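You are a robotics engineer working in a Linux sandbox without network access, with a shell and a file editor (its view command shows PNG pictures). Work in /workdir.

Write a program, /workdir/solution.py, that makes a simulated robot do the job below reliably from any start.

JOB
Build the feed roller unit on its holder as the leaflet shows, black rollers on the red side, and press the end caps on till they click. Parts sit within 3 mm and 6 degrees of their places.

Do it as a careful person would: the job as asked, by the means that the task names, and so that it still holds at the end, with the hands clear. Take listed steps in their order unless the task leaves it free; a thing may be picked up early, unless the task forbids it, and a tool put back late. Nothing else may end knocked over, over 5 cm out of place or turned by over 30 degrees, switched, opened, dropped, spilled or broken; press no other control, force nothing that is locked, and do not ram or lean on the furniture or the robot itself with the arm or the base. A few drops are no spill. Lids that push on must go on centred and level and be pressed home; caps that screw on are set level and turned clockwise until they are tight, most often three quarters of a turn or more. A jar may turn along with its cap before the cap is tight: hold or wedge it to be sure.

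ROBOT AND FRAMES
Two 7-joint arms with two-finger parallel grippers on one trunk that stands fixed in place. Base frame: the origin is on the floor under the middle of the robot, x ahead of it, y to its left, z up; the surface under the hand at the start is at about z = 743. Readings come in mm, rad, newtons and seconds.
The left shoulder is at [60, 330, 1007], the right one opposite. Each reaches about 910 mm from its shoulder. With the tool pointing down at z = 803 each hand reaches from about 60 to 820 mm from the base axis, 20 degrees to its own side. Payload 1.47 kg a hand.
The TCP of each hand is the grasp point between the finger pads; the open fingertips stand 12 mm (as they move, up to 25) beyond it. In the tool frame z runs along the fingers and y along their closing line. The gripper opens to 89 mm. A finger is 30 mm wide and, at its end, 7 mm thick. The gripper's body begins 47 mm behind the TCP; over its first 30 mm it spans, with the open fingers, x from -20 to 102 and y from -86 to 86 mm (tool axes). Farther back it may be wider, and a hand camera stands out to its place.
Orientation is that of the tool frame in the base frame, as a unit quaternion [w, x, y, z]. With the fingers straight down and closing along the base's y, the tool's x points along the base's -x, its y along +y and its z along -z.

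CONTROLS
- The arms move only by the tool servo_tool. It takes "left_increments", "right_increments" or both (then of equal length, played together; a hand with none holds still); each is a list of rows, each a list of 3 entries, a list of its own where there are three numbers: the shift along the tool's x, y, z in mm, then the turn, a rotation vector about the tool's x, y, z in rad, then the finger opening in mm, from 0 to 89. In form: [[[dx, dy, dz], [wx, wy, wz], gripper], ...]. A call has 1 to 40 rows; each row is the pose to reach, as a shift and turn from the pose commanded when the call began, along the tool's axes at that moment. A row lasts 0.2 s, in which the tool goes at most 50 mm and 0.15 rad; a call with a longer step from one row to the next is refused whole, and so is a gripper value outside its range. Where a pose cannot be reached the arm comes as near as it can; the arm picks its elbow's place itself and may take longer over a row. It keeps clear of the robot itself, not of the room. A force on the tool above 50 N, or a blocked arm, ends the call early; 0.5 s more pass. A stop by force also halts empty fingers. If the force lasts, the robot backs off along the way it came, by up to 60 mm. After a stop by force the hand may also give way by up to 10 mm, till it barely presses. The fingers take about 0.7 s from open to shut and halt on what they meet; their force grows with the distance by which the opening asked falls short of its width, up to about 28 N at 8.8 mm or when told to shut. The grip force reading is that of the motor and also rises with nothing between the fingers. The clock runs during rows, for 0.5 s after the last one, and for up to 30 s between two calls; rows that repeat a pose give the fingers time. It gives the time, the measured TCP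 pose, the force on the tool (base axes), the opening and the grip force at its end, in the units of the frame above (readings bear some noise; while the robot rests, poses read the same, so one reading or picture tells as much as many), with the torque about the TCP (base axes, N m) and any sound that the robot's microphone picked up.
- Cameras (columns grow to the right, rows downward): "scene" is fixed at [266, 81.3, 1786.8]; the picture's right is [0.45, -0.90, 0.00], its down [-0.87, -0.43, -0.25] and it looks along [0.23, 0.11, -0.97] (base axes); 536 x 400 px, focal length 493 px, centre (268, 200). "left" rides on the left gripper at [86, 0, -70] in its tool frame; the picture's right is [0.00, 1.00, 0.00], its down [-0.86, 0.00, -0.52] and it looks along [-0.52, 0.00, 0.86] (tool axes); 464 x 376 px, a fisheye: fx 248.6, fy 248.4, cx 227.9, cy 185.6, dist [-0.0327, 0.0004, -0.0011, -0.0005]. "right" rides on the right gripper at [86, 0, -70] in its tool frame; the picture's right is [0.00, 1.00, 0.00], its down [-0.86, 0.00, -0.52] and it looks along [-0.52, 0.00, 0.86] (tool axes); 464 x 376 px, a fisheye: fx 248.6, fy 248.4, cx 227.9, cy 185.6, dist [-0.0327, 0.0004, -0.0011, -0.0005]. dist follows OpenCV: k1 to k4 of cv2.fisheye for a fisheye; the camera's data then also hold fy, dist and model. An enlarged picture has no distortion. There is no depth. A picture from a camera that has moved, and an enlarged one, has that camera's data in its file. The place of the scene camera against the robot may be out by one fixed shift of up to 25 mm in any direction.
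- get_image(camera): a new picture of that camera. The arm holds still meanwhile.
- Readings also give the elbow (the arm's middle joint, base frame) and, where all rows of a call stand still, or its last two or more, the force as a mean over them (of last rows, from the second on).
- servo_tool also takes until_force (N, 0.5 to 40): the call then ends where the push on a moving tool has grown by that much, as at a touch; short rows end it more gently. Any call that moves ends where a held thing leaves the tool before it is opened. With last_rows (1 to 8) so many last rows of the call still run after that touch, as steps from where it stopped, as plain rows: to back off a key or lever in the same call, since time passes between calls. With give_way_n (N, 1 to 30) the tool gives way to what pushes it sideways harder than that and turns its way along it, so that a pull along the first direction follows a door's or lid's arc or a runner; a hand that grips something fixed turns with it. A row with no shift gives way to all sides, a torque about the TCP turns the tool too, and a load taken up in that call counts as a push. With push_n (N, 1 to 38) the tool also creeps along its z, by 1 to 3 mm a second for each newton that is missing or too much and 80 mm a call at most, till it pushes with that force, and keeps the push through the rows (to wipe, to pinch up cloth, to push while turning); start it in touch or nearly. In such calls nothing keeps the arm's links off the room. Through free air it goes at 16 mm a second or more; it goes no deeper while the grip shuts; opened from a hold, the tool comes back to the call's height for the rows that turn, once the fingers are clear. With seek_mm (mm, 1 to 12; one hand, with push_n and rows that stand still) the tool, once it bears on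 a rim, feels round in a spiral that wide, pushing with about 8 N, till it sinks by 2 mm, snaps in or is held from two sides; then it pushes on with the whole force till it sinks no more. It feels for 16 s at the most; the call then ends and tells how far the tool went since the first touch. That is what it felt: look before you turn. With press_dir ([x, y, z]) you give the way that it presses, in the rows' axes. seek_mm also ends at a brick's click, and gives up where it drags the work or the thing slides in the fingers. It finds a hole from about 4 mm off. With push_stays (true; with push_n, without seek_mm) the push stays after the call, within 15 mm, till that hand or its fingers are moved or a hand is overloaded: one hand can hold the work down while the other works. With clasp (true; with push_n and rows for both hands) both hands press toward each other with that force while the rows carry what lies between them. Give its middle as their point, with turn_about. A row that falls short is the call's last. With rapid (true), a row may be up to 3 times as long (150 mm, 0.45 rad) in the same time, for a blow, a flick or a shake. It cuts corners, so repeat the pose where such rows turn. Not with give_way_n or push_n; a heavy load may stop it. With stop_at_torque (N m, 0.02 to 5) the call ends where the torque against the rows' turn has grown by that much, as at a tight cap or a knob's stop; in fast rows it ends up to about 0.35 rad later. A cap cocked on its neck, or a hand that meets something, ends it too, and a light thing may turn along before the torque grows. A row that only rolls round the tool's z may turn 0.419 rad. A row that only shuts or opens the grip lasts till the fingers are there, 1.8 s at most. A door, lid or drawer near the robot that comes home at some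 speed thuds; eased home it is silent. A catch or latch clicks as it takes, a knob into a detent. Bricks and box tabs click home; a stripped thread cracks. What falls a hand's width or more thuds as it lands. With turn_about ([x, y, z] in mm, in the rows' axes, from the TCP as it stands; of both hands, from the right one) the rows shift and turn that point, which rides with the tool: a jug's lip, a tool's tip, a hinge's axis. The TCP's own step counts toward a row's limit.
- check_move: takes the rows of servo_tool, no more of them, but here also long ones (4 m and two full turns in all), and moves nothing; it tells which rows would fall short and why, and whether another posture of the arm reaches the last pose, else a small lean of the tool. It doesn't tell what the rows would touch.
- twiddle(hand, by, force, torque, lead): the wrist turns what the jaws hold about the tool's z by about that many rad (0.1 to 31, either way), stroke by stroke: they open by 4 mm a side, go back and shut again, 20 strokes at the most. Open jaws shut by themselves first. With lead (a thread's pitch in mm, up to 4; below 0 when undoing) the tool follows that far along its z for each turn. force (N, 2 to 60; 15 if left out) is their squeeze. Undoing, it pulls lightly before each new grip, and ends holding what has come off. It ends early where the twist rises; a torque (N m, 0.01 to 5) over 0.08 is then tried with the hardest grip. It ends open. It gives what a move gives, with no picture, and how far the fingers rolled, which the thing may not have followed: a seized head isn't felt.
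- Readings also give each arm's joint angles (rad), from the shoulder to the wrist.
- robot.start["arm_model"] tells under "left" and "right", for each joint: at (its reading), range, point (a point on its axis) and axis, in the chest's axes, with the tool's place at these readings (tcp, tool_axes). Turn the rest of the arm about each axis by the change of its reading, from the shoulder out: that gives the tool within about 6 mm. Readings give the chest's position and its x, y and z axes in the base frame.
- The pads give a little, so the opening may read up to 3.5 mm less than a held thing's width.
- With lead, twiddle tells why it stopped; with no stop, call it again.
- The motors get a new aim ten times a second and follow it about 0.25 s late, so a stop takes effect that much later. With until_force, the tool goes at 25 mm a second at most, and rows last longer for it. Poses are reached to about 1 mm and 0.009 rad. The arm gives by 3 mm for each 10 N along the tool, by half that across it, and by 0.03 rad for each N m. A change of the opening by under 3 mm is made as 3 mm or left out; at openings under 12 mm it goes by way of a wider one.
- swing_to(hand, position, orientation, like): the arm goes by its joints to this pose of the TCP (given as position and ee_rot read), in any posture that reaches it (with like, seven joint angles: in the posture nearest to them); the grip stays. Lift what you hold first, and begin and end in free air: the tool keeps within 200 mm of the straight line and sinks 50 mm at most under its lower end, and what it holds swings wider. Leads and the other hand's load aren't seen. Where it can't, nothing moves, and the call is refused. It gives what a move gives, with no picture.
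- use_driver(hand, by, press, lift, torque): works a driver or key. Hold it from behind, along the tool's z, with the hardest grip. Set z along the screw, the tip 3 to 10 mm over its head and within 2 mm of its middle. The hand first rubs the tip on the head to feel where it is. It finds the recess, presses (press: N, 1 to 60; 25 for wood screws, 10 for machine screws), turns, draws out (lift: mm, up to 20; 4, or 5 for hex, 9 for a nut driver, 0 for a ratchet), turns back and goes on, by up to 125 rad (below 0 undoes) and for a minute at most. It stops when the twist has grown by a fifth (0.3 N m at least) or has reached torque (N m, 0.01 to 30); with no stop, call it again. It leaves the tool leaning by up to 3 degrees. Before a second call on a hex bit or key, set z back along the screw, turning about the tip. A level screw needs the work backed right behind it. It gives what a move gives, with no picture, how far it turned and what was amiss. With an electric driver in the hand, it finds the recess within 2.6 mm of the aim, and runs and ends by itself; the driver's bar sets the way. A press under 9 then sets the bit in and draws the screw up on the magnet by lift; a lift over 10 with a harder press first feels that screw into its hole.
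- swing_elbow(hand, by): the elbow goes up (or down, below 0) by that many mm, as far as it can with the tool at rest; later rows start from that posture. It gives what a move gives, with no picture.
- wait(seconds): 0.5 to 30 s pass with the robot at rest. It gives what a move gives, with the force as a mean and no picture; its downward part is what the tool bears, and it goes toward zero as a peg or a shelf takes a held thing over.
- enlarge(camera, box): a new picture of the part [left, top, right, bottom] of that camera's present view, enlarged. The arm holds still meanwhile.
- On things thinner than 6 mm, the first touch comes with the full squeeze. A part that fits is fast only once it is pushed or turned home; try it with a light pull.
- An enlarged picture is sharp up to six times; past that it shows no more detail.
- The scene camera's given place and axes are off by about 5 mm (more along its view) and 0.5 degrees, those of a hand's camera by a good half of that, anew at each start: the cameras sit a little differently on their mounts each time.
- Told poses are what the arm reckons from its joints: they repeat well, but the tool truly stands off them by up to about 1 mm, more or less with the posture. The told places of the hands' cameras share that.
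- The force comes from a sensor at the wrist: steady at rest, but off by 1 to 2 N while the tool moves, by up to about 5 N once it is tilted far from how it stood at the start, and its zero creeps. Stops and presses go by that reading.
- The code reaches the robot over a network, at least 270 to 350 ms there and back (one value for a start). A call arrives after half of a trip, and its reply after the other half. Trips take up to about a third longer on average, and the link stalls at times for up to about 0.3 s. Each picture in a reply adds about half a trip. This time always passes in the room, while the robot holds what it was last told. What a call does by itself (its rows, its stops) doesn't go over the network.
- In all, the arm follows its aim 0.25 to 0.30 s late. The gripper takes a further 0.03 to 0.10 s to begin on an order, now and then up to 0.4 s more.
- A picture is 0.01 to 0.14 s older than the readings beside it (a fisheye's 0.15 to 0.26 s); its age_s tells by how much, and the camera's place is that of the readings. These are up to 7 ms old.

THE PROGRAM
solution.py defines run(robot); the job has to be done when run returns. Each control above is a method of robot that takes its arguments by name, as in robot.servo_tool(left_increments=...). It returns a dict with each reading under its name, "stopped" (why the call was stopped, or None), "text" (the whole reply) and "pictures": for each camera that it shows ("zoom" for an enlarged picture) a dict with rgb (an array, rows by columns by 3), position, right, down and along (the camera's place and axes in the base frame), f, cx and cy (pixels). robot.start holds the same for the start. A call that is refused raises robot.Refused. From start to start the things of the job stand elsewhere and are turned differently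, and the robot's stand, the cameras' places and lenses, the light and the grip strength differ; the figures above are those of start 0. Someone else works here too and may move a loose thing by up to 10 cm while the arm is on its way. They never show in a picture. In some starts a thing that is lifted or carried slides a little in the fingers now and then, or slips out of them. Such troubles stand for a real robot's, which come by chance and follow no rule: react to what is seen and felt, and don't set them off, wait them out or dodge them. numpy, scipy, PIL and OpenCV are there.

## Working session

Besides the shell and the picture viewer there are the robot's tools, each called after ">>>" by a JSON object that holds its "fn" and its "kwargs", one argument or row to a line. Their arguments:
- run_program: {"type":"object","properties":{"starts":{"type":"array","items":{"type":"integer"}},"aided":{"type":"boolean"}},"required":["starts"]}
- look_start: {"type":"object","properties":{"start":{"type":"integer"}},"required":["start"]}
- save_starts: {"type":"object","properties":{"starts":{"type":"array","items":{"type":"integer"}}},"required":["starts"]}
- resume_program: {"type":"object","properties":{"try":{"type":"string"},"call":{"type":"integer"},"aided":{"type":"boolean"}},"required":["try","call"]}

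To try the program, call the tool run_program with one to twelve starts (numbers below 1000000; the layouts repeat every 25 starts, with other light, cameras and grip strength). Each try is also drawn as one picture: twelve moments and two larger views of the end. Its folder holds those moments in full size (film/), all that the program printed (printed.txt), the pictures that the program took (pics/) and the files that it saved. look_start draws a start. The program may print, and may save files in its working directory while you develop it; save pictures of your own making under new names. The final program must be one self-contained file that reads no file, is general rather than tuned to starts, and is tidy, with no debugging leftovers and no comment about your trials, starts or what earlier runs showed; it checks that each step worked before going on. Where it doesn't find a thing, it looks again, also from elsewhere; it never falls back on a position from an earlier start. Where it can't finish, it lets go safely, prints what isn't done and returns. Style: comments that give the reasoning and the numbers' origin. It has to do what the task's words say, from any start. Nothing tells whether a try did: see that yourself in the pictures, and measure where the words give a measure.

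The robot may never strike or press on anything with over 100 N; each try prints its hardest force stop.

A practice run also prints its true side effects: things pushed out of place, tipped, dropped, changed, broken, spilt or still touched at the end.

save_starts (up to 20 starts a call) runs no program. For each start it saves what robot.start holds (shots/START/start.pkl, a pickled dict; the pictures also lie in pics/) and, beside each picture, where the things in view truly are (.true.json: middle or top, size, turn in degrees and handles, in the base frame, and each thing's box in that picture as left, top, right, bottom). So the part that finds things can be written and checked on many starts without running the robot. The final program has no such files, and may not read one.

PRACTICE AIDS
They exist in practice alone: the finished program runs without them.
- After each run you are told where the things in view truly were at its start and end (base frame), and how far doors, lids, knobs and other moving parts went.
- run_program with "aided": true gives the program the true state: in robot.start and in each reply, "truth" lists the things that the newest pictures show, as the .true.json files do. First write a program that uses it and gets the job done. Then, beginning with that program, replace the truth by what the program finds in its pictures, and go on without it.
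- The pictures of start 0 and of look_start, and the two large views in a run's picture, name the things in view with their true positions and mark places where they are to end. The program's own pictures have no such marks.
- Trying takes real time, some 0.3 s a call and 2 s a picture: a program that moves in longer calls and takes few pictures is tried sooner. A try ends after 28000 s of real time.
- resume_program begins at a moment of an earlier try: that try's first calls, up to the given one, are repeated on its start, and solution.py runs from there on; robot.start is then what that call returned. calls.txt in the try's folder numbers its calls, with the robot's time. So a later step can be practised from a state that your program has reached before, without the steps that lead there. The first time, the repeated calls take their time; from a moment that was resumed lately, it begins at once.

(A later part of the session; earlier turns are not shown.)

>>> {"fn": "run_program", "kwargs": {
  "starts": [60,62,63,64,65,66,67,68,69,70,71,72]
}}

```text
start 60: the program ran to its end; ended at 2057 s after 1149 calls; force stops 0; side effects: none; picture: runs/019_start60/film.png
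truly, at the start (base frame, mm): roller shaft middle [726.0, 117.0, 831.0], turned -126.0 degrees; black pillar middle [698.0, 78.0, 807.0], turned -126.0 degrees; bearing plate middle [615.0, 169.0, 750.0], turned 102.0 degrees; short steel spacer middle [552.0, -112.0, 749.0], turned 7.0 degrees; black rubber roller middle [521.0, 180.0, 755.0], turned 169.0 degrees; short steel spacer middle [465.0, 26.0, 749.0], turned -26.0 degrees; black rubber roller middle [711.0, 277.0, 755.0], turned 108.0 degrees; long brass spacer middle [546.0, 11.0, 753.0], turned -113.0 degrees; yellow drive gear middle [541.0, 313.0, 750.0], turned -1.0 degrees; roller shaft middle [704.0, -250.0, 831.0], turned -97.0 degrees; black pillar middle [710.0, -202.0, 807.0], turned -97.0 degrees; bearing plate middle [500.0, -245.0, 750.0], turned -86.0 degrees; short steel spacer middle [588.0, 21.0, 749.0], turned 62.0 degrees; white pinch roller middle [638.0, -312.0, 755.0], turned 158.0 degrees; short steel spacer middle [435.0, -21.0, 749.0], turned 110.0 degrees; white pinch roller middle [441.0, -394.0, 755.0], turned 62.0 degrees
truly, at the end (base frame, mm): roller shaft middle [632.0, -66.0, 825.0], turned -151.0 degrees; black pillar middle [629.0, -99.0, 824.0], turned 172.0 degrees; bearing plate middle [634.0, -46.0, 871.0], turned 85.0 degrees; short steel spacer middle [632.0, -66.0, 859.0], turned 61.0 degrees; black rubber roller middle [635.0, -26.0, 803.0], turned 144.0 degrees; black rubber roller middle [635.0, -26.0, 843.0], turned 68.0 degrees; long brass spacer middle [632.0, -66.0, 823.0], turned -91.0 degrees; yellow drive gear middle [635.0, -26.0, 883.0], turned -47.0 degrees; roller shaft middle [635.0, -26.0, 825.0], turned -128.0 degrees; black pillar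 middle [638.0, 8.0, 824.0], turned -39.0 degrees; bearing plate middle [634.0, -46.0, 776.0], turned -95.0 degrees; short steel spacer middle [635.0, -26.0, 859.0], turned -103.0 degrees; white pinch roller middle [632.0, -66.0, 843.0], turned -132.0 degrees; short steel spacer middle [635.0, -26.0, 787.0], turned 115.0 degrees; white pinch roller middle [632.0, -66.0, 803.0], turned 115.0 degrees; long brass spacer middle [635.0, -26.0, 823.0], turned 33.0 degrees
Stopped: a step failed again and again. Not done: step 12: end cap on the red side; step 12: end cap on the plain side

start 62: the program ran to its end; ended at 2102 s after 1194 calls; force stops 0; side effects: none; picture: runs/019_start62/film.png
truly, at the start (base frame, mm): roller shaft middle [676.0, 197.0, 833.0], turned -89.0 degrees; black pillar middle [677.0, 149.0, 810.0], turned -89.0 degrees; bearing plate middle [431.0, 215.0, 753.0], turned 116.0 degrees; short steel spacer middle [808.0, -9.0, 752.0], turned 25.0 degrees; black rubber roller middle [505.0, 52.0, 758.0], turned -36.0 degrees; short steel spacer middle [765.0, -61.0, 752.0], turned 58.0 degrees; black rubber roller middle [549.0, 212.0, 758.0], turned -38.0 degrees; long brass spacer middle [674.0, -130.0, 756.0], turned -28.0 degrees; yellow drive gear middle [713.0, 57.0, 753.0], turned -13.0 degrees; roller shaft middle [619.0, -231.0, 833.0], turned -84.0 degrees; black pillar middle [614.0, -183.0, 810.0], turned -84.0 degrees; bearing plate middle [455.0, -170.0, 753.0], turned -124.0 degrees; short steel spacer middle [389.0, 109.0, 752.0], turned -111.0 degrees; white pinch roller middle [736.0, -223.0, 758.0], turned -171.0 degrees; short steel spacer middle [534.0, 121.0, 752.0], turned -62.0 degrees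; white pinch roller middle [547.0, -301.0, 758.0], turned 0.0 degrees
truly, at the end (base frame, mm): roller shaft middle [629.0, 18.0, 827.0], turned -52.0 degrees; black pillar middle [627.0, 51.0, 827.0], turned -164.0 degrees; bearing plate middle [631.0, -2.0, 779.0], turned 95.0 degrees; short steel spacer middle [633.0, -22.0, 862.0], turned 42.0 degrees; black rubber roller middle [629.0, 17.0, 846.0], turned -49.0 degrees; short steel spacer middle [629.0, 17.0, 862.0], turned 39.0 degrees; black rubber roller middle [630.0, 18.0, 806.0], turned -85.0 degrees; long brass spacer middle [633.0, -22.0, 826.0], turned -13.0 degrees; yellow drive gear middle [629.0, 18.0, 886.0], turned -135.0 degrees; roller shaft middle [633.0, -22.0, 827.0], turned -96.0 degrees; black pillar middle [635.0, -56.0, 827.0], turned -8.0 degrees; bearing plate middle [631.0, -3.0, 874.0], turned -85.0 degrees; short steel spacer middle [630.0, 18.0, 790.0], turned -115.0 degrees; white pinch roller middle [633.0, -22.0, 846.0], turned -81.0 degrees; short steel spacer middle [633.0, -22.0, 790.0], turned -65.0 degrees; white pinch roller middle [633.0, -22.0, 806.0], turned -34.0 degrees
Stopped: a step failed again and again. Not done: step 12: end cap on the red side; step 12: end cap on the plain side

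start 63: the program ran to its end; ended at 2044 s after 1175 calls; force stops 0; side effects: none; picture: runs/019_start63/film.png
truly, at the start (base frame, mm): roller shaft middle [673.0, 123.0, 822.0], turned -100.0 degrees; black pillar middle [664.0, 76.0, 798.0], turned -100.0 degrees; bearing plate middle [560.0, 119.0, 742.0], turned -113.0 degrees; short steel spacer middle [611.0, 222.0, 741.0], turned -149.0 degrees; black rubber roller middle [457.0, 202.0, 747.0], turned 23.0 degrees; short steel spacer middle [337.0, -229.0, 741.0], turned 73.0 degrees; black rubber roller middle [428.0, -42.0, 747.0], turned 4.0 degrees; long brass spacer middle [659.0, -170.0, 745.0], turned -53.0 degrees; yellow drive gear middle [676.0, -48.0, 742.0], turned 144.0 degrees; roller shaft middle [662.0, -301.0, 822.0], turned -115.0 degrees; black pillar middle [683.0, -257.0, 798.0], turned -115.0 degrees; bearing plate middle [349.0, -126.0, 742.0], turned -92.0 degrees; short steel spacer middle [671.0, 16.0, 741.0], turned 128.0 degrees; white pinch roller middle [518.0, -237.0, 747.0], turned -11.0 degrees; short steel spacer middle [571.0, 24.0, 741.0], turned -87.0 degrees; white pinch roller middle [561.0, -343.0, 747.0], turned 156.0 degrees
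truly, at the end (base frame, mm): roller shaft middle [570.0, -121.0, 816.0], turned -149.0 degrees; black pillar middle [568.0, -155.0, 815.0], turned -41.0 degrees; bearing plate middle [570.0, -101.0, 863.0], turned -92.0 degrees; short steel spacer middle [571.0, -81.0, 851.0], turned -178.0 degrees; black rubber roller middle [571.0, -81.0, 835.0], turned -21.0 degrees; short steel spacer middle [571.0, -81.0, 779.0], turned 99.0 degrees; black rubber roller middle [571.0, -81.0, 795.0], turned 20.0 degrees; long brass spacer middle [570.0, -121.0, 815.0], turned 34.0 degrees; yellow drive gear middle [571.0, -80.0, 875.0], turned 140.0 degrees; roller shaft middle [571.0, -81.0, 816.0], turned -126.0 degrees; black pillar middle [573.0, -47.0, 815.0], turned -73.0 degrees; bearing plate middle [570.0, -101.0, 768.0], turned -92.0 degrees; short steel spacer middle [570.0, -120.0, 851.0], turned 99.0 degrees; white pinch roller middle [570.0, -121.0, 835.0], turned 103.0 degrees; short steel spacer middle [570.0, -121.0, 779.0], turned -130.0 degrees; white pinch roller middle [570.0, -121.0, 795.0], turned 154.0 degrees
Stopped: a step failed again and again. Not done: step 12: end cap on the red side; step 12: end cap on the plain side

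start 64: the program ran to its end; ended at 2081 s after 1129 calls; force stops 0; side effects: none; picture: runs/019_start64/film.png
truly, at the start (base frame, mm): roller shaft middle [662.0, 257.0, 836.0], turned -73.0 degrees; black pillar middle [676.0, 212.0, 812.0], turned -73.0 degrees; bearing plate middle [396.0, 74.0, 756.0], turned -92.0 degrees; short steel spacer middle [477.0, 24.0, 755.0], turned -175.0 degrees; black rubber roller middle [455.0, 140.0, 761.0], turned -106.0 degrees; short steel spacer middle [486.0, 57.0, 755.0], turned -81.0 degrees; black rubber roller middle [457.0, 240.0, 761.0], turned -33.0 degrees; long brass spacer middle [724.0, -52.0, 759.0], turned 83.0 degrees; yellow drive gear middle [385.0, 200.0, 756.0], turned -57.0 degrees; roller shaft middle [581.0, -230.0, 836.0], turned -59.0 degrees; black pillar middle [556.0, -188.0, 812.0], turned -59.0 degrees; bearing plate middle [426.0, -329.0, 756.0], turned 172.0 degrees; short steel spacer middle [641.0, 103.0, 755.0], turned -141.0 degrees; white pinch roller middle [696.0, -182.0, 761.0], turned 176.0 degrees; short steel spacer middle [758.0, -239.0, 755.0], turned 134.0 degrees; white pinch roller middle [604.0, -309.0, 761.0], turned 54.0 degrees
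truly, at the end (base frame, mm): roller shaft middle [582.0, -29.0, 830.0], turned -78.0 degrees; black pillar middle [582.0, -63.0, 829.0], turned -165.0 degrees; bearing plate middle [582.0, -9.0, 876.0], turned -90.0 degrees; short steel spacer middle [582.0, -29.0, 793.0], turned -129.0 degrees; black rubber roller middle [582.0, 11.0, 848.0], turned -147.0 degrees; short steel spacer middle [582.0, 11.0, 864.0], turned -49.0 degrees; black rubber roller middle [582.0, 11.0, 808.0], turned -76.0 degrees; long brass spacer middle [582.0, -29.0, 828.0], turned 98.0 degrees; yellow drive gear middle [581.0, 11.0, 888.0], turned -86.0 degrees; roller shaft middle [582.0, 11.0, 830.0], turned 12.0 degrees; black pillar middle [582.0, 45.0, 829.0], turned 0.0 degrees; bearing plate middle [582.0, -9.0, 782.0], turned -90.0 degrees; short steel spacer middle [582.0, 11.0, 793.0], turned 150.0 degrees; white pinch roller middle [582.0, -29.0, 848.0], turned -125.0 degrees; short steel spacer middle [582.0, -29.0, 864.0], turned 178.0 degrees; white pinch roller middle [582.0, -29.0, 808.0], turned 128.0 degrees
Stopped: a step failed again and again. Not done: step 12: end cap on the red side; step 12: end cap on the plain side

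start 65: the program ran to its end; ended at 2020 s after 1149 calls; force stops 0; side effects: none; picture: runs/019_start65/film.png
truly, at the start (base frame, mm): roller shaft middle [731.0, 176.0, 819.0], turned -110.0 degrees; black pillar middle [714.0, 131.0, 795.0], turned -110.0 degrees; bearing plate middle [483.0, 154.0, 739.0], turned -105.0 degrees; short steel spacer middle [729.0, 29.0, 738.0], turned 82.0 degrees; black rubber roller middle [608.0, 35.0, 744.0], turned -35.0 degrees; short steel spacer middle [725.0, 262.0, 738.0], turned -37.0 degrees; black rubber roller middle [599.0, 188.0, 744.0], turned -163.0 degrees; long brass spacer middle [740.0, -129.0, 742.0], turned -19.0 degrees; yellow drive gear middle [514.0, 276.0, 739.0], turned 117.0 degrees; roller shaft middle [753.0, -276.0, 819.0], turned -94.0 degrees; black pillar middle [757.0, -229.0, 795.0], turned -94.0 degrees; bearing plate middle [468.0, -201.0, 739.0], turned 87.0 degrees; short steel spacer middle [790.0, -72.0, 738.0], turned 171.0 degrees; white pinch roller middle [648.0, -218.0, 744.0], turned -71.0 degrees; short steel spacer middle [522.0, -287.0, 738.0], turned -143.0 degrees; white pinch roller middle [609.0, -100.0, 744.0], turned 66.0 degrees
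truly, at the end (base frame, mm): roller shaft middle [670.0, -67.0, 813.0], turned -81.0 degrees; black pillar middle [673.0, 7.0, 812.0], turned 175.0 degrees; bearing plate middle [671.0, -47.0, 860.0], turned -92.0 degrees; short steel spacer middle [670.0, -67.0, 776.0], turned 40.0 degrees; black rubber roller middle [671.0, -27.0, 832.0], turned 32.0 degrees; short steel spacer middle [671.0, -27.0, 848.0], turned -28.0 degrees; black rubber roller middle [671.0, -27.0, 792.0], turned 175.0 degrees; long brass spacer middle [670.0, -67.0, 812.0], turned 25.0 degrees; yellow drive gear middle [671.0, -27.0, 872.0], turned 53.0 degrees; roller shaft middle [671.0, -27.0, 813.0], turned -59.0 degrees; black pillar middle [668.0, -101.0, 812.0], turned -20.0 degrees; bearing plate middle [671.0, -47.0, 765.0], turned 88.0 degrees; short steel spacer middle [670.0, -67.0, 848.0], turned 156.0 degrees; white pinch roller middle [670.0, -67.0, 792.0], turned -40.0 degrees; short steel spacer middle [671.0, -27.0, 776.0], turned -92.0 degrees; white pinch roller middle [670.0, -67.0, 832.0], turned 156.0 degrees
Stopped: a step failed again and again. Not done: step 12: end cap on the red side; step 12: end cap on the plain side

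start 66: the program ran to its end; ended at 810 s after 411 calls; force stops 0; side effects: none; picture: runs/019_start66/film.png
truly, at the start (base frame, mm): roller shaft middle [645.0, 20.0, 826.0], turned -80.0 degrees; black pillar middle [653.0, -27.0, 802.0], turned -80.0 degrees; bearing plate middle [411.0, -228.0, 746.0], turned 56.0 degrees; short steel spacer middle [715.0, 202.0, 745.0], turned -35.0 degrees; black rubber roller middle [637.0, -121.0, 751.0], turned -81.0 degrees; short steel spacer middle [462.0, 172.0, 745.0], turned 159.0 degrees; black rubber roller middle [616.0, 113.0, 751.0], turned 64.0 degrees; long brass spacer middle [708.0, -174.0, 749.0], turned -136.0 degrees; yellow drive gear middle [538.0, 140.0, 746.0], turned 4.0 degrees; roller shaft middle [601.0, -356.0, 826.0], turned -74.0 degrees; black pillar middle [588.0, -310.0, 802.0], turned -74.0 degrees; bearing plate middle [428.0, -83.0, 746.0], turned -56.0 degrees; short steel spacer middle [448.0, 107.0, 745.0], turned -151.0 degrees; white pinch roller middle [695.0, -233.0, 751.0], turned -114.0 degrees; short steel spacer middle [608.0, -235.0, 745.0], turned -172.0 degrees; white pinch roller middle [399.0, -340.0, 751.0], turned 139.0 degrees
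truly, at the end (base frame, mm): roller shaft middle [563.0, -133.0, 820.0], turned -108.0 degrees; black pillar middle [653.0, -27.0, 802.0], turned -80.0 degrees; bearing plate middle [565.0, -113.0, 772.0], turned 83.0 degrees; short steel spacer middle [567.0, -94.0, 854.0], turned -80.0 degrees; black rubber roller middle [567.0, -93.0, 838.0], turned -21.0 degrees; short steel spacer middle [518.0, -88.0, 745.0], turned 158.0 degrees; black rubber roller middle [567.0, -93.0, 799.0], turned 17.0 degrees; long brass spacer middle [563.0, -133.0, 818.0], turned -31.0 degrees; yellow drive gear middle [538.0, 140.0, 746.0], turned 4.0 degrees; roller shaft middle [567.0, -93.0, 820.0], turned 4.0 degrees; black pillar middle [588.0, -310.0, 802.0], turned -74.0 degrees; bearing plate middle [428.0, -83.0, 746.0], turned -56.0 degrees; short steel spacer middle [568.0, -94.0, 783.0], turned 180.0 degrees; white pinch roller middle [563.0, -134.0, 838.0], turned -160.0 degrees; short steel spacer middle [563.0, -133.0, 783.0], turned -59.0 degrees; white pinch roller middle [563.0, -133.0, 798.0], turned -162.0 degrees
Stopped: a step failed again and again. Not done: step 8: short steel spacer on the plain side; step 9: pillar on the red side; st

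start 67: the program ran to its end; ended at 1991 s after 1110 calls; force stops 0; side effects: none; picture: runs/019_start67/film.png
truly, at the start (base frame, mm): roller shaft middle [668.0, 292.0, 834.0], turned -66.0 degrees; black pillar middle [688.0, 249.0, 810.0], turned -66.0 degrees; bearing plate middle [461.0, 187.0, 754.0], turned 119.0 degrees; short steel spacer middle [387.0, 157.0, 753.0], turned -25.0 degrees; black rubber roller middle [687.0, 150.0, 759.0], turned -136.0 degrees; short steel spacer middle [499.0, 291.0, 753.0], turned -118.0 degrees; black rubber roller middle [601.0, 242.0, 759.0], turned -17.0 degrees; long brass spacer middle [531.0, 230.0, 757.0], turned 36.0 degrees; yellow drive gear middle [517.0, 368.0, 754.0], turned 19.0 degrees; roller shaft middle [771.0, -126.0, 834.0], turned -77.0 degrees; black pillar middle [760.0, -79.0, 810.0], turned -77.0 degrees; bearing plate middle [524.0, -283.0, 754.0], turned 116.0 degrees; short steel spacer middle [744.0, -268.0, 753.0], turned 2.0 degrees; white pinch roller middle [610.0, -232.0, 759.0], turned 106.0 degrees; short steel spacer middle [558.0, 103.0, 753.0], turned 61.0 degrees; white pinch roller middle [641.0, -118.0, 759.0], turned 144.0 degrees
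truly, at the end (base frame, mm): roller shaft middle [637.0, 88.0, 828.0], turned -43.0 degrees; black pillar middle [629.0, 121.0, 827.0], turned -141.0 degrees; bearing plate middle [642.0, 68.0, 780.0], turned 104.0 degrees; short steel spacer middle [637.0, 88.0, 791.0], turned -16.0 degrees; black rubber roller middle [637.0, 88.0, 847.0], turned 157.0 degrees; short steel spacer middle [647.0, 49.0, 791.0], turned -145.0 degrees; black rubber roller middle [637.0, 88.0, 807.0], turned -96.0 degrees; long brass spacer middle [637.0, 88.0, 827.0], turned 31.0 degrees; yellow drive gear middle [637.0, 88.0, 887.0], turned -10.0 degrees; roller shaft middle [647.0, 49.0, 828.0], turned -42.0 degrees; black pillar middle [655.0, 16.0, 827.0], turned 12.0 degrees; bearing plate middle [642.0, 69.0, 875.0], turned 104.0 degrees; short steel spacer middle [647.0, 49.0, 863.0], turned 47.0 degrees; white pinch roller middle [647.0, 49.0, 807.0], turned 151.0 degrees; short steel spacer middle [637.0, 88.0, 863.0], turned 9.0 degrees; white pinch roller middle [647.0, 49.0, 847.0], turned 98.0 degrees
Stopped: a step failed again and again. Not done: step 12: end cap on the red side; step 12: end cap on the plain side

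start 68: the program ran to its end; ended at 2088 s after 1155 calls; force stops 0; side effects: none; picture: runs/019_start68/film.png
truly, at the start (base frame, mm): roller shaft middle [679.0, 225.0, 817.0], turned -76.0 degrees; black pillar middle [690.0, 179.0, 793.0], turned -76.0 degrees; bearing plate middle [498.0, 193.0, 736.0], turned 129.0 degrees; short steel spacer middle [541.0, 31.0, 735.0], turned 54.0 degrees; black rubber roller middle [612.0, 282.0, 741.0], turned -140.0 degrees; short steel spacer middle [551.0, -79.0, 735.0], turned -126.0 degrees; black rubber roller middle [405.0, 54.0, 741.0], turned -127.0 degrees; long brass spacer middle [384.0, 158.0, 739.0], turned -61.0 degrees; yellow drive gear middle [450.0, 303.0, 736.0], turned -40.0 degrees; roller shaft middle [705.0, -128.0, 817.0], turned -81.0 degrees; black pillar middle [698.0, -80.0, 793.0], turned -81.0 degrees; bearing plate middle [497.0, -78.0, 736.0], turned 111.0 degrees; short steel spacer middle [559.0, 113.0, 735.0], turned 94.0 degrees; white pinch roller middle [760.0, -34.0, 741.0], turned -150.0 degrees; short steel spacer middle [499.0, -212.0, 735.0], turned 100.0 degrees; white pinch roller middle [562.0, -330.0, 741.0], turned -174.0 degrees
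truly, at the end (base frame, mm): roller shaft middle [618.0, 43.0, 811.0], turned -64.0 degrees; black pillar middle [609.0, 76.0, 810.0], turned -133.0 degrees; bearing plate middle [623.0, 23.0, 762.0], turned 105.0 degrees; short steel spacer middle [618.0, 43.0, 845.0], turned -19.0 degrees; black rubber roller middle [618.0, 43.0, 829.0], turned -170.0 degrees; black rubber roller middle [618.0, 43.0, 789.0], turned -128.0 degrees; long brass spacer middle [618.0, 43.0, 809.0], turned -60.0 degrees; yellow drive gear middle [618.0, 43.0, 869.0], turned -114.0 degrees; roller shaft middle [628.0, 4.0, 811.0], turned -87.0 degrees; black pillar middle [637.0, -29.0, 810.0], turned 5.0 degrees; bearing plate middle [623.0, 24.0, 857.0], turned 105.0 degrees; short steel spacer middle [628.0, 4.0, 845.0], turned 16.0 degrees; white pinch roller middle [628.0, 4.0, 829.0], turned -76.0 degrees; white pinch roller middle [628.0, 4.0, 789.0], turned -115.0 degrees; long brass spacer middle [628.0, 4.0, 809.0], turned 94.0 degrees; blue thumb wheel middle [628.0, 4.0, 869.0], turned -162.0 degrees
Stopped: a step failed again and again. Not done: step 12: end cap on the red side; step 12: end cap on the plain side

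start 69: the program ran to its end; ended at 2063 s after 1147 calls; force stops 0; side effects: none; picture: runs/019_start69/film.png
truly, at the start (base frame, mm): roller shaft middle [763.0, -45.0, 818.0], turned -120.0 degrees; black pillar middle [739.0, -86.0, 794.0], turned -120.0 degrees; bearing plate middle [575.0, 78.0, 738.0], turned -25.0 degrees; short steel spacer middle [588.0, -307.0, 737.0], turned 98.0 degrees; black rubber roller middle [625.0, -106.0, 743.0], turned 173.0 degrees; short steel spacer middle [582.0, -379.0, 737.0], turned -112.0 degrees; black rubber roller middle [785.0, -231.0, 743.0], turned 127.0 degrees; long brass spacer middle [491.0, -128.0, 741.0], turned 161.0 degrees; yellow drive gear middle [506.0, -200.0, 738.0], turned -177.0 degrees; roller shaft middle [694.0, -474.0, 818.0], turned -90.0 degrees; black pillar middle [694.0, -426.0, 794.0], turned -90.0 degrees; bearing plate middle [552.0, -577.0, 738.0], turned -89.0 degrees; short steel spacer middle [460.0, -505.0, 737.0], turned -17.0 degrees; white pinch roller middle [497.0, -281.0, 743.0], turned 25.0 degrees; short steel spacer middle [681.0, -58.0, 737.0], turned 170.0 degrees; white pinch roller middle [691.0, -555.0, 743.0], turned 92.0 degrees
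truly, at the end (base frame, mm): roller shaft middle [641.0, -295.0, 812.0], turned -112.0 degrees; black pillar middle [635.0, -328.0, 811.0], turned -61.0 degrees; bearing plate middle [645.0, -275.0, 858.0], turned 79.0 degrees; short steel spacer middle [641.0, -295.0, 775.0], turned 148.0 degrees; black rubber roller middle [649.0, -255.0, 790.0], turned -170.0 degrees; short steel spacer middle [648.0, -255.0, 846.0], turned -97.0 degrees; black rubber roller middle [648.0, -255.0, 830.0], turned 67.0 degrees; long brass spacer middle [641.0, -295.0, 810.0], turned 133.0 degrees; yellow drive gear middle [648.0, -256.0, 870.0], turned -166.0 degrees; roller shaft middle [649.0, -255.0, 812.0], turned -22.0 degrees; black pillar middle [655.0, -222.0, 811.0], turned -16.0 degrees; bearing plate middle [645.0, -275.0, 764.0], turned 79.0 degrees; short steel spacer middle [649.0, -255.0, 775.0], turned 40.0 degrees; white pinch roller middle [641.0, -295.0, 790.0], turned 28.0 degrees; short steel spacer middle [641.0, -295.0, 846.0], turned -98.0 degrees; white pinch roller middle [641.0, -295.0, 830.0], turned -117.0 degrees
Stopped: a step failed again and again. Not done: step 12: end cap on the red side; step 12: end cap on the plain side

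start 70: the program ran to its end; ended at 2106 s after 1162 calls; force stops 0; side effects: none; picture: runs/019_start70/film.png
truly, at the start (base frame, mm): roller shaft middle [724.0, 212.0, 820.0], turned -101.0 degrees; black pillar middle [716.0, 165.0, 797.0], turned -101.0 degrees; bearing plate middle [442.0, 92.0, 740.0], turned 123.0 degrees; short steel spacer middle [378.0, 33.0, 739.0], turned -58.0 degrees; black rubber roller middle [671.0, -13.0, 745.0], turned 51.0 degrees; short steel spacer middle [632.0, -201.0, 739.0], turned 106.0 degrees; black rubber roller middle [730.0, 92.0, 745.0], turned 92.0 degrees; long brass spacer middle [567.0, 121.0, 743.0], turned 178.0 degrees; yellow drive gear middle [483.0, 219.0, 740.0], turned 174.0 degrees; roller shaft middle [700.0, -266.0, 820.0], turned -80.0 degrees; black pillar middle [692.0, -218.0, 797.0], turned -80.0 degrees; bearing plate middle [428.0, -96.0, 740.0], turned -133.0 degrees; short steel spacer middle [747.0, -139.0, 739.0], turned 90.0 degrees; white pinch roller middle [559.0, -162.0, 745.0], turned -84.0 degrees; short steel spacer middle [633.0, -276.0, 739.0], turned 140.0 degrees; white pinch roller middle [465.0, -256.0, 745.0], turned -170.0 degrees
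truly, at the end (base frame, mm): roller shaft middle [615.0, -59.0, 814.0], turned -142.0 degrees; black pillar middle [610.0, 15.0, 814.0], turned -178.0 degrees; bearing plate middle [613.0, -39.0, 766.0], turned 94.0 degrees; black rubber roller middle [612.0, -19.0, 793.0], turned 102.0 degrees; black rubber roller middle [612.0, -19.0, 833.0], turned -33.0 degrees; long brass spacer middle [615.0, -59.0, 813.0], turned -155.0 degrees; yellow drive gear middle [612.0, -19.0, 873.0], turned 142.0 degrees; roller shaft middle [612.0, -19.0, 814.0], turned 15.0 degrees; black pillar middle [617.0, -93.0, 814.0], turned 9.0 degrees; bearing plate middle [614.0, -39.0, 861.0], turned -86.0 degrees; white pinch roller middle [615.0, -59.0, 833.0], turned -26.0 degrees; white pinch roller middle [615.0, -59.0, 793.0], turned -125.0 degrees; blue thumb wheel middle [615.0, -59.0, 873.0], turned -7.0 degrees; red end cap middle [438.0, 147.0, 741.0], turned 174.0 degrees; red end cap middle [486.0, -189.0, 741.0], turned -160.0 degrees; linear bearing middle [462.0, -622.0, 750.0], turned -86.0 degrees
Stopped: a step failed again and again. Not done: step 12: end cap on the red side; step 12: end cap on the plain side

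start 71: the program ran to its end; ended at 2095 s after 1155 calls; force stops 0; side effects: none; picture: runs/019_start71/film.png
truly, at the start (base frame, mm): roller shaft middle [519.0, 297.0, 832.0], turned -69.0 degrees; black pillar middle [536.0, 252.0, 808.0], turned -69.0 degrees; bearing plate middle [298.0, 374.0, 752.0], turned 7.0 degrees; short steel spacer middle [643.0, 317.0, 751.0], turned 90.0 degrees; black rubber roller middle [722.0, 350.0, 757.0], turned 167.0 degrees; short steel spacer middle [529.0, 165.0, 751.0], turned -131.0 degrees; black rubber roller middle [258.0, 245.0, 757.0], turned 113.0 degrees; long brass spacer middle [309.0, 213.0, 755.0], turned 95.0 degrees; yellow drive gear middle [365.0, 217.0, 752.0], turned -90.0 degrees; roller shaft middle [574.0, -70.0, 832.0], turned -97.0 degrees; black pillar middle [580.0, -22.0, 808.0], turned -97.0 degrees; bearing plate middle [342.0, -40.0, 752.0], turned -120.0 degrees; short steel spacer middle [350.0, 120.0, 751.0], turned -8.0 degrees; white pinch roller middle [650.0, -230.0, 757.0], turned 19.0 degrees; short steel spacer middle [427.0, 123.0, 751.0], turned 79.0 degrees; white pinch roller middle [568.0, 108.0, 757.0], turned -76.0 degrees
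truly, at the end (base frame, mm): roller shaft middle [481.0, 79.0, 826.0], turned -53.0 degrees; black pillar middle [479.0, 113.0, 825.0], turned -145.0 degrees; bearing plate middle [482.0, 59.0, 873.0], turned 93.0 degrees; short steel spacer middle [483.0, 39.0, 861.0], turned 134.0 degrees; black rubber roller middle [481.0, 79.0, 845.0], turned -178.0 degrees; short steel spacer middle [481.0, 79.0, 861.0], turned 151.0 degrees; black rubber roller middle [481.0, 79.0, 805.0], turned 52.0 degrees; long brass spacer middle [483.0, 39.0, 825.0], turned 142.0 degrees; yellow drive gear middle [481.0, 79.0, 885.0], turned -107.0 degrees; roller shaft middle [483.0, 39.0, 826.0], turned -98.0 degrees; black pillar middle [485.0, 5.0, 825.0], turned -37.0 degrees; bearing plate middle [482.0, 59.0, 778.0], turned -87.0 degrees; short steel spacer middle [481.0, 79.0, 789.0], turned -57.0 degrees; white pinch roller middle [483.0, 39.0, 805.0], turned 79.0 degrees; short steel spacer middle [483.0, 39.0, 789.0], turned 51.0 degrees; white pinch roller middle [483.0, 39.0, 845.0], turned -137.0 degrees
Stopped: a step failed again and again. Not done: step 12: end cap on the red side; step 12: end cap on the plain side

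start 72: the program ran to its end; ended at 2077 s after 1145 calls; force stops 0; side effects: none; picture: runs/019_start72/film.png
truly, at the start (base frame, mm): roller shaft middle [674.0, 161.0, 826.0], turned -79.0 degrees; black pillar middle [683.0, 114.0, 802.0], turned -79.0 degrees; bearing plate middle [539.0, 90.0, 745.0], turned -156.0 degrees; short steel spacer middle [733.0, -25.0, 744.0], turned 93.0 degrees; black rubber roller middle [562.0, 206.0, 750.0], turned -157.0 degrees; short steel spacer middle [567.0, -78.0, 744.0], turned 64.0 degrees; black rubber roller middle [772.0, 192.0, 750.0], turned 144.0 degrees; long brass spacer middle [697.0, -9.0, 748.0], turned 19.0 degrees; yellow drive gear middle [481.0, 213.0, 745.0], turned -130.0 degrees; roller shaft middle [664.0, -288.0, 826.0], turned -85.0 degrees; black pillar middle [660.0, -240.0, 802.0], turned -85.0 degrees; bearing plate middle [409.0, 257.0, 745.0], turned 93.0 degrees; short steel spacer middle [435.0, -185.0, 744.0], turned -174.0 degrees; white pinch roller middle [548.0, -322.0, 750.0], turned 56.0 degrees; short steel spacer middle [477.0, -245.0, 744.0], turned 143.0 degrees; white pinch roller middle [506.0, -169.0, 750.0], turned -94.0 degrees
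truly, at the end (base frame, mm): roller shaft middle [618.0, -41.0, 820.0], turned -85.0 degrees; black pillar middle [626.0, 33.0, 819.0], turned -155.0 degrees; bearing plate middle [620.0, -21.0, 771.0], turned -96.0 degrees; short steel spacer middle [618.0, -41.0, 854.0], turned 92.0 degrees; black rubber roller middle [622.0, -1.0, 798.0], turned 155.0 degrees; black rubber roller middle [622.0, -1.0, 838.0], turned 98.0 degrees; long brass spacer middle [618.0, -41.0, 818.0], turned 63.0 degrees; yellow drive gear middle [623.0, -1.0, 878.0], turned -163.0 degrees; roller shaft middle [622.0, -1.0, 820.0], turned -17.0 degrees; black pillar middle [615.0, -75.0, 819.0], turned -13.0 degrees; bearing plate middle [620.0, -21.0, 866.0], turned 84.0 degrees; short steel spacer middle [622.0, -1.0, 782.0], turned -166.0 degrees; white pinch roller middle [618.0, -41.0, 798.0], turned 101.0 degrees; short steel spacer middle [618.0, -41.0, 782.0], turned 166.0 degrees; white pinch roller middle [618.0, -41.0, 838.0], turned -64.0 degrees; long brass spacer middle [622.0, -1.0, 818.0], turned -75.0 degrees
Stopped: a step failed again and again. Not done: step 12: end cap on the red side; step 12: end cap on the plain side
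```

```bash
cd /workdir; cat dev/brief.py dev/rec.py; ls runs/019_start62; cat runs/019_start62/printed.txt | tail -5; python3 dev/brief.py 019 | cut -c1-200 | head -120
```

```text
import sys,re,glob
for d in sorted(sum([glob.glob('/workdir/runs/'+a+'*') if '_' not in a else ['/workdir/runs/'+a] for a in sys.argv[1:]],[])):
    print('\n==',d.split('/')[-1],end=' ')
    for l in open(d+'/log.txt'):
        if l.startswith((' ','SEAT','SURVEY','UNWIND','CAL','RACK','ROD')) and 'File' not in l: continue
        v=[float(x) for x in re.findall(r'-?\d+\.?\d*',l)]
        if l.startswith('STRAY'):
            if max(v[3:])>0.15: print('s(%d,%d%s:%s)'%(v[0],v[1],'^' if v[2]>9 else '',' '.join('%d'%(100*x) for x in v[3:])),end=' ')
        elif l.startswith('RELAY'): print('R(%s %s)'%(' '.join(l.split()[1:3])[:9],'%d>%d c%.0f'%(57.3*v[7],57.3*v[12],v[13]) if v else 'none'),end=' ')
        elif l.startswith('DROP'): print('\n ',re.sub(r'\.\d*| +(?= )','',l.strip()),end=' ')
        elif '(drop)' in l or (l.startswith('LOST') and '(drop)' in prev): pass
        else: print('<'+re.sub(' +',' ',l.strip().replace('Trying again, since ','')[:70])+'>',end=' ')
        prev=l

# ---- dev only: record all pictures and calls
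import pickle, time, builtins, traceback
np.set_printoptions(precision=2,suppress=True,linewidth=200,legacy='1.25')
REC=[]; TAG=['']; JOB=[]
_call=Cell.call
def _rec_call(self,control,**a):
    r=_call(self,control,**a)
    for c,p in r.get('pictures',{}).items():
        h=a.get('camera')
        REC.append(dict(tag=TAG[0],n=len(self.replies),hand=h,pic={k:v for k,v in p.items() if k!='rgb'},name=c,read={k:v for k,v in self.readings.items() if k.startswith(h)},truth=r.get('truth'),show=[]))
    if control not in('enlarge','get_image'):
        TAG[0]=''
        h=a.get('hand') or ('left' if 'left_increments' in a else 'right')
        g=lambda k:np.array(r.get(h+'_'+k,0))
        print('    .',len(self.replies),control[:5],h[0],len(a.get(h+'_increments',[])),{k:v for k,v in a.items() if 'incr' not in k and control=='servo_tool'},g('position'),'F',g('force'),'w',g('width'),g('gripper_force'),'q',g('joint angles'),(r['stopped'] or '')[:90],*re.findall('heard.*',r['text']))
        builtins.print(len(self.replies),r['text'],file=_TXT,flush=True)
    return r
Cell.call=_rec_call
def SHOW(shape,pose,picture):
    o=shape(pose.local(picture.eye.p))
    if len(o):
        px,n=picture.draw(o,pose); REC[-1]['show'].append((px,picture.pair(px,n,1.2)[1],pose.p,pose.R))
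_LOG=open('log.txt','w'); _TXT=open('text.txt','w')
def print(*a,**k):
    builtins.print(*a,file=_LOG,flush=True)
    if str(a[0]).startswith(('Stopped','The feed')): builtins.print(a[0][:130])
_run=run
def run(robot):
    try: _run(robot)
    except Exception: print(traceback.format_exc()); builtins.print(traceback.format_exc()[-600:])
    finally:
        pickle.dump(dict(rec=REC,arms={a.side:(a.mount.p,a.mount.R,a.holder.p,a.holder.R) for a in JOB[0].arms if a.holder}),open('log.pkl','wb'))
calls.txt
film
film.png
log.pkl
log.txt
pics
printed.txt
solution.py
text.txt
Stopped: a step failed again and again. Not done: step 12: end cap on the red side; step 12: end cap on the plain side

== 019_start60 R(short ste 0>0 c4) <the right hand was stopped on its way (stopped in row 11 (right hand):> <LOST short steel spacer [571.56 -63.3 184.42]> s(-44,89:37 23 14) <AGAIN step 12: end cap o
== 019_start62 R(long bras 0>0 c4) <the right hand was stopped on its way (stopped in row 9 (right hand): > <LOST white roller [ 566.96 -150.58 130.28]> s(-181,97:13 45 73) s(-179,96:10 50 68) R(white
== 019_start63 R(end cap 0>0 c4) <the white roller is not where it was.> s(-194,-28:72 18 16) <the right hand was stopped on its way (stopped in row 4 (right hand): > <LOST white roller [ 587.76 -292.
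== 019_start64 <the short steel spacer is not where it was.> s(5,-67:4 10 18) s(-19,171:34 13 15) <AGAIN step 12: end cap on the red side> <AGAIN step 12: end cap on the red side> <AGAIN step 12: end 
== 019_start65 R(short ste 6>6 c6) R(blue whee 13>13 c4) <AGAIN step 12: end cap on the red side> <AGAIN step 12: end cap on the red side> <AGAIN step 12: end cap on the red side> <the end cap does no
== 019_start66 <the right hand was stopped on its way (stopped in row 18 (right hand):> <LOST short steel spacer [ 517.2 -103.17 183.73]> s(18,50:41 14 16) R(short ste none) <no hand can get at the sh
== 019_start67 <AGAIN step 12: end cap on the red side> <AGAIN step 12: end cap on the red side> <AGAIN step 12: end cap on the red side> <the end cap does not go on.> <AGAIN step 12: end cap on the r
== 019_start68 <the right hand was stopped on its way (stopped in row 4 (right hand): > <LOST short steel spacer [ 499.19 -208.25 91.96]> s(-199,130:38 16 14) <the left hand was stopped on its way (st
== 019_start69 R(short ste 0>0 c4) <the right hand was stopped on its way (stopped in row 13 (right hand):> <LOST bearing plate [ 590.11 -114.45 92.56]> s(150,88:82) s(150,88:85) <AGAIN step 12: end c
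== 019_start70 R(black rol 0>0 c4) <the bearing plate slipped out of the fingers.> <LOST bearing plate [442.73 92.3 12.33]> s(146,159:80) s(145,159:80) <AGAIN step 12: end cap on the red side> <AGAIN 
== 019_start71 R(short ste 0>0 c4) <the bearing plate is not where it was.> s(254,168:74) s(255,173:79) <AGAIN step 12: end cap on the red side> <AGAIN step 12: end cap on the red side> <AGAIN step 12
== 019_start72 R(short ste 0>0 c5) R(end cap 0>0 c3) <AGAIN step 12: end cap on the red side> <AGAIN step 12: end cap on the red side> <AGAIN step 12: end cap on the red side> <the end cap does not go
```

```bash
cd /workdir && grep -n "SEAT step 12" runs/019_start67/log.txt | head -2; awk '/SEAT step 12/{c++} c==1' runs/019_start67/log.txt | head -40 | sed 's/ q \[[^]]*\]//' | cut -c1-220; diff tmp/src_017/h_job.py src/h_job.py
```

```text
464:SEAT step 12: end cap on the red side left [485.75  -4.12 775.44   5.74   0.  ] [637.3   87.34 920.14   6.     0.  ] 0 1.7 t 927.6
561:SEAT step 12: end cap on the red side left [429.01 180.16 775.44   6.     0.  ] [637.3   87.34 920.14   6.26   0.  ] 0 1.5 t 1073.4
SEAT step 12: end cap on the red side left [485.75  -4.12 775.44   5.74   0.  ] [637.3   87.34 920.14   6.     0.  ] 0 1.7 t 927.6
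    . 463 servo l 13 {} [486.5  -4.5 912.6] F [ 0.2 -0.1  0.5] w 37.5 0.1 
  look [485.45  -4.2  747.94] [-0.3  -0.07  0.  ] 0.98
    . 465 servo l 5 {} [485.2  -3.8 812.6] F [ 0.5 -0.4  0.6] w 37.5 0.0 
  look [485.18  -4.02 747.94] [-0.27  0.17  0.  ] 0.91
    . 467 servo l 1 {} [484.6  -4.7 807.2] F [ 0.  -0.1  0.5] w 37.5 0.1 
    . 468 servo l 9 {'until_force': 5.0} [485.8  -3.6 774.9] F [0.5 0.1 0.5] w 37.5 0.0 
    . 469 servo l 2 {} [485.8  -3.6 775.1] F [0.4 0.1 0.8] w 16.0 27.6 
    . 470 servo l 2 {} [485.6  -4.  787.7] F [0.6 0.2 0. ] w 16.0 28.7 
    . 471 servo l 17 {} [608.2 132.7 959.3] F [0.2 0.  0.5] w 16.0 27.9 
  held [-0.53 -0.18  0.28] -0.2 0.78
  holder [ 0.69  0.39 -0.03] 0.24
  tip [ 0.36 -0.16  0.  ] 0.89
    . 475 servo l 6 {} [638.6  87.1 937.5] F [ 0.3 -0.4  0.3] w 16.0 27.7 
    . 476 servo l 2 {} [638.7  86.7 934.8] F [0.3 0.  0.2] w 16.0 27.6 
    . 477 servo l 13 {'until_force': 5.0} [638.1  87.1 921.6] F [0.1 0.1 1. ] w 16.0 27.7 stopped in row 13 (left hand): the force on the tool changed by as much as was asked; the 
    . 478 servo l 1 {} [637.9  86.9 924.8] F [ 0.4  0.1 -0.1] w 16.0 27.7 
    . 479 servo l 1 {} [640.1  87.  924.7] F [0.2 0.  0.5] w 16.0 27.9 
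    . 480 servo l 6 {'until_force': 5.0} [640.6  86.6 922.1] F [ 0.1 -0.1  1.1] w 16.0 28.0 stopped in row 6 (left hand): the force on the tool changed by as much as was asked; the c
    . 481 servo l 1 {} [640.4  86.5 925.2] F [0.4 0.1 0.3] w 16.0 27.7 
    . 482 servo l 1 {} [636.3  87.6 924.7] F [0.4 0.  0.5] w 16.0 28.1 
    . 483 servo l 6 {'until_force': 5.0} [637.5  87.5 921.6] F [0.1 0.  0.8] w 16.0 28.3 stopped in row 6 (left hand): the force on the tool changed by as much as was asked; the c
    . 484 servo l 1 {} [636.5  87.8 924.7] F [-0.1 -0.1 -0.1] w 16.0 28.0 
    . 485 servo l 1 {} [639.2  88.9 924.7] F [ 0.  -0.5  0.3] w 16.0 28.0 
    . 486 servo l 6 {'until_force': 5.0} [638.7  88.4 921.7] F [ 0.1 -0.2  0.7] w 16.0 28.0 stopped in row 4 (left hand): the force on the tool changed by as much as was asked; the c
    . 487 servo l 1 {} [638.7  88.6 924.9] F [ 0.3 -0.3 -0.2] w 16.0 27.6 
    . 488 servo l 1 {} [638.2  85.9 924.8] F [0.1 0.1 0.1] w 16.0 27.8 
    . 489 servo l 6 {'until_force': 5.0} [638.5  85.5 921.5] F [0.4 0.2 0.9] w 16.0 28.0 stopped in row 6 (left hand): the force on the tool changed by as much as was asked; the c
    . 490 servo l 1 {} [637.9  85.7 924.8] F [0.3 0.  0.2] w 16.0 27.9 
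    . 491 servo l 1 {} [641.5  86.5 925.1] F [-0.6  0.1  0. ] w 16.0 27.8 
    . 492 servo l 6 {'until_force': 5.0} [641.2  86.6 921.9] F [-0.4  0.   1.1] w 16.0 27.6 stopped in row 5 (left hand): the force on the tool changed by as much as was asked; the c
    . 493 servo l 1 {} [641.6  85.9 924.4] F [-0.9  0.6  0. ] w 16.0 27.6 
    . 494 servo l 1 {} [635.6  88.  924.9] F [ 0.6 -0.4  0.3] w 16.0 28.0 
    . 495 servo l 6 {'until_force': 5.0} [635.6  87.7 921.7] F [ 0.8 -0.4  1.1] w 16.0 27.7 stopped in row 6 (left hand): the force on the tool changed by as much as was asked; the c
    . 496 servo l 6 {} [634.9  88.5 951.9] F [0.1 0.1 0.3] w 16.0 27.9 
AGAIN step 12: end cap on the red side
    . 497 servo l 7 {} [585.7  77.8 959.2] F [ 0.2 -0.2  0.2] w 16.0 27.6 
  held [0.45 0.48 0.36] -0.2 0.87
  holder [0.26 0.47 0.34] 0.4
  tip [-0.63  0.04  0.  ] 0.9
22d21
<         self.latest = None  # the loose part that is being worked on
37,56d35
<     def confirm(self, arm, thing):
<         """Measures a loose part afresh from close by, unless it is hidden from there or seen at too flat an angle."""
<         kind, self.latest = thing.kind, thing
<         if thing.propped or (kind.is_rod and not thing.stands):
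<             return  # the look from right above has told more than an outline would
<         outline = (kind.top_shape if thing.stands else kind.shape)(thing.pose.local(arm.eye.p))
<         points = thing.pose(outline[:, :3])
<         shown = ~self.scene.hidden(points, arm.eye.p)
<         if shown.mean() < 0.2 or unit(arm.eye.p - points.mean(0))[2] < 0.55:
<             return
<         TAG[0] = 'pick ' + kind.name + ('' if thing.stands else ' fallen')  # dev
<         picture = arm.zoom(points, 15)
<         pose, support = locate(picture, lambda _eye: outline[shown], [thing.pose], SLIDE_AND_TURN, 8, slack=3)
<         print('  look', pose.p, pose.p - thing.pose.p, round(support, 2)); SHOW(lambda _eye: outline[shown], pose, picture)  # dev
<         if support > CONFIRMED:
<             thing.pose, thing.support = pose, support
<         elif thing.stands:  # the flanks of a lying part may mirror the mat too well to be seen
<             self.scene.loose.remove(thing)
<             raise Trouble(f"the {kind.name} is not where it was")
< 
105a85,91
>         sight = unit(picture.eye.p - pose.p)
>         if kind.is_rod and sight[2] > 0.8 and sight @ ahead > 0.1:
>             # From above, a rod that has slid down looks like one that has swung ahead. But it leans in its rack
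>             # by only 2 mm at the foot, and it does not swing while it hangs, so more than that is a slide.
>             foot = picture.on_plane(picture.project(pose.p), guess.p, ahead)
>             if 2.6 / (sight @ ahead) < (guess.p - foot) @ up < 25:
>                 pose = Pose(foot, guess.R)
211c197
<         """Brings the carried part onto its shaft or into its hole, and leads it down till `fall` is left."""
---
>         """Leads the carried part onto its shaft or into its hole, till `fall` is left. Tells whether it went on."""
213c199
<         arm.move(raised(mouth, arm.pose.p[2] - mouth[2]), raised(mouth, 6), settle=1)
---
>         arm.move(raised(mouth, arm.pose.p[2] - mouth[2]), raised(mouth, 9), settle=1)
215c201
<         arm.move(raised(mouth, 3), settle=1)
---
>         arm.move(raised(mouth, 5), settle=1)
217,219c203,205
<         # 13 mm takes a part past the shaft's thin tip and onto its full width.
<         if not (arm.is_at(raised(mouth, 3))
<                 and self.feel_down(raised(mouth, -min(13, seat.travel - 3)), 1.5, TOUCH, FEELERS)):
---
>         # 6 mm takes a rod past the chamfers, and 13 mm takes other parts past the shaft's thin tip.
>         entered = raised(mouth, -6 if seat.kind.is_rod else -13)
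>         if not (arm.is_at(raised(mouth, 5)) and self.feel_down(entered, 1.5, TOUCH, FEELERS)):
221c207
<             raise Trouble(f"the {seat.kind.name} does not go on")
---
>             return False
223c209
<             self.feel_down(raised(end, max(fall, 3)), 5, 2 * TOUCH, FEELERS[:5])
---
>             self.feel_down(raised(end, max(fall, 3)), 3 if seat.kind.is_rod else 5, 2 * TOUCH, FEELERS[:5])
226a213
>         return True
228,229c215,216
<     def put(self, seat):
<         """Puts the carried part on. Tells whether the fingers had it till the end."""
---
>     def line_up(self, seat):
>         """Brings the carried part over its seat. If it has shifted in the fingers, the hand's stance is chosen anew."""
231d217
<         arm, leave = plan.arm, plan.leave
233,236c219
<             self.reach(arm, sighting_stance(arm, leave.stance, seat), leave.stance, plan.hold)
<             if self.measure_hold():
<                 break
<             leave = scene.at_seat(arm, plan.hold, seat, scene.obstacles())
---
>             leave = scene.at_seat(plan.arm, plan.hold, seat, scene.obstacles())
239,251c222,247
<         scene.failed.append(leave.stance)
<         end, mouth = (plan.hold.stance(point, leave.stance[3]) for point in self.sight(arm, seat))
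<         with suppress(Slip):  # from here on, a part that slips out may still end on its seat
<             self.thread(seat, mouth, end, leave.fall)
<         led = arm.holds(plan.hold)
<         self.let_go(leave.opening)
<         self.latest = None
<         arm.rise(arm.holder.p[2] + TIP_Z + 45 - arm.pose.p[2])
<         return led
< 
<     def height_off(self, arm, seat):
<         """How far above its seat a part is, seen from the side; None if it is not on the way to it at all."""
<         kind, home = seat.kind, seat.pose(arm.holder)
---
>             self.reach(plan.arm, sighting_stance(plan.arm, leave.stance, seat), leave.stance, plan.hold)
>             if self.measure_hold():
>                 break
>         return leave
> 
>     def put(self, seat):
>         """Puts the carried part on. Tells whether the fingers had it till the end."""
>         plan, arm = self.carried, self.carried.arm
>         for _ in range(3):
>             leave = self.line_up(seat)
>             self.scene.failed.append(leave.stance)
>             end, mouth = (plan.hold.stance(point, leave.stance[3]) for point in self.sight(arm, seat))
>             with suppress(Slip):  # a part that slips out on this last stretch may still end on its seat
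>                 if not self.thread(seat, mouth, end, leave.fall):
>                     print('AGAIN', seat.name)  # dev
>                     continue
>             led = arm.holds(plan.hold)
>             self.let_go(leave.opening)
>             self.latest = None
>             arm.rise(arm.holder.p[2] + TIP_Z + 45 - arm.pose.p[2])
>             return led
>         raise Trouble(f"the {seat.kind.name} does not go on")
> 
>     def is_seated(self, arm, seat):
>         """Looks from the side whether a part is on its seat, or else stuck on the way to it."""
>         kind, home, heights = seat.kind, seat.pose(arm.holder), []
261c257
<                 pose, support = locate(picture, kind.top_shape, guesses, SLIDE, 2.5, slack=2.5)
---
>                 pose, support = locate(picture, kind.seated_shape, guesses, SLIDE, 2.5, slack=2.5)
265,268c261,270
<                 print('  seated', home.local(top) - kind.height * UP, round(support, 2)); SHOW(kind.top_shape, pose, picture)  # dev
<                 if support > 0.42:
<                     return top[2] - kind.height - home.p[2]
<         return None
---
>                 print('  seated', home.local(top) - kind.height * UP, round(support * has_right_colour(picture, Thing(kind, pose)), 2)); SHOW(kind.seated_shape, pose, picture)  # dev
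>                 # A bush or the shaft's shoulder fits nearly as well as a small part does, so colour counts too.
>                 if support > 0.48 and has_right_colour(picture, Thing(kind, pose)):
>                     heights.append(top[2] - kind.height - home.p[2])
>                     # One view tells the height to 3 mm, and a cap stands 3 mm high till it is pressed.
>                     if heights[-1] < (8 if kind is CAP else 5):
>                         return True
>         if heights:
>             raise GiveUp(f"the {kind.name} sticks {min(heights):.0f} mm above its seat")
>         return False
353,356c355
<             height = self.persist(self.height_off, arm, seat)
<             if height is not None:
<                 if height > 5.5:
<                     raise GiveUp(f"the {seat.kind.name} sticks {height:.0f} mm above its seat")
---
>             if self.persist(self.is_seated, arm, seat):
```

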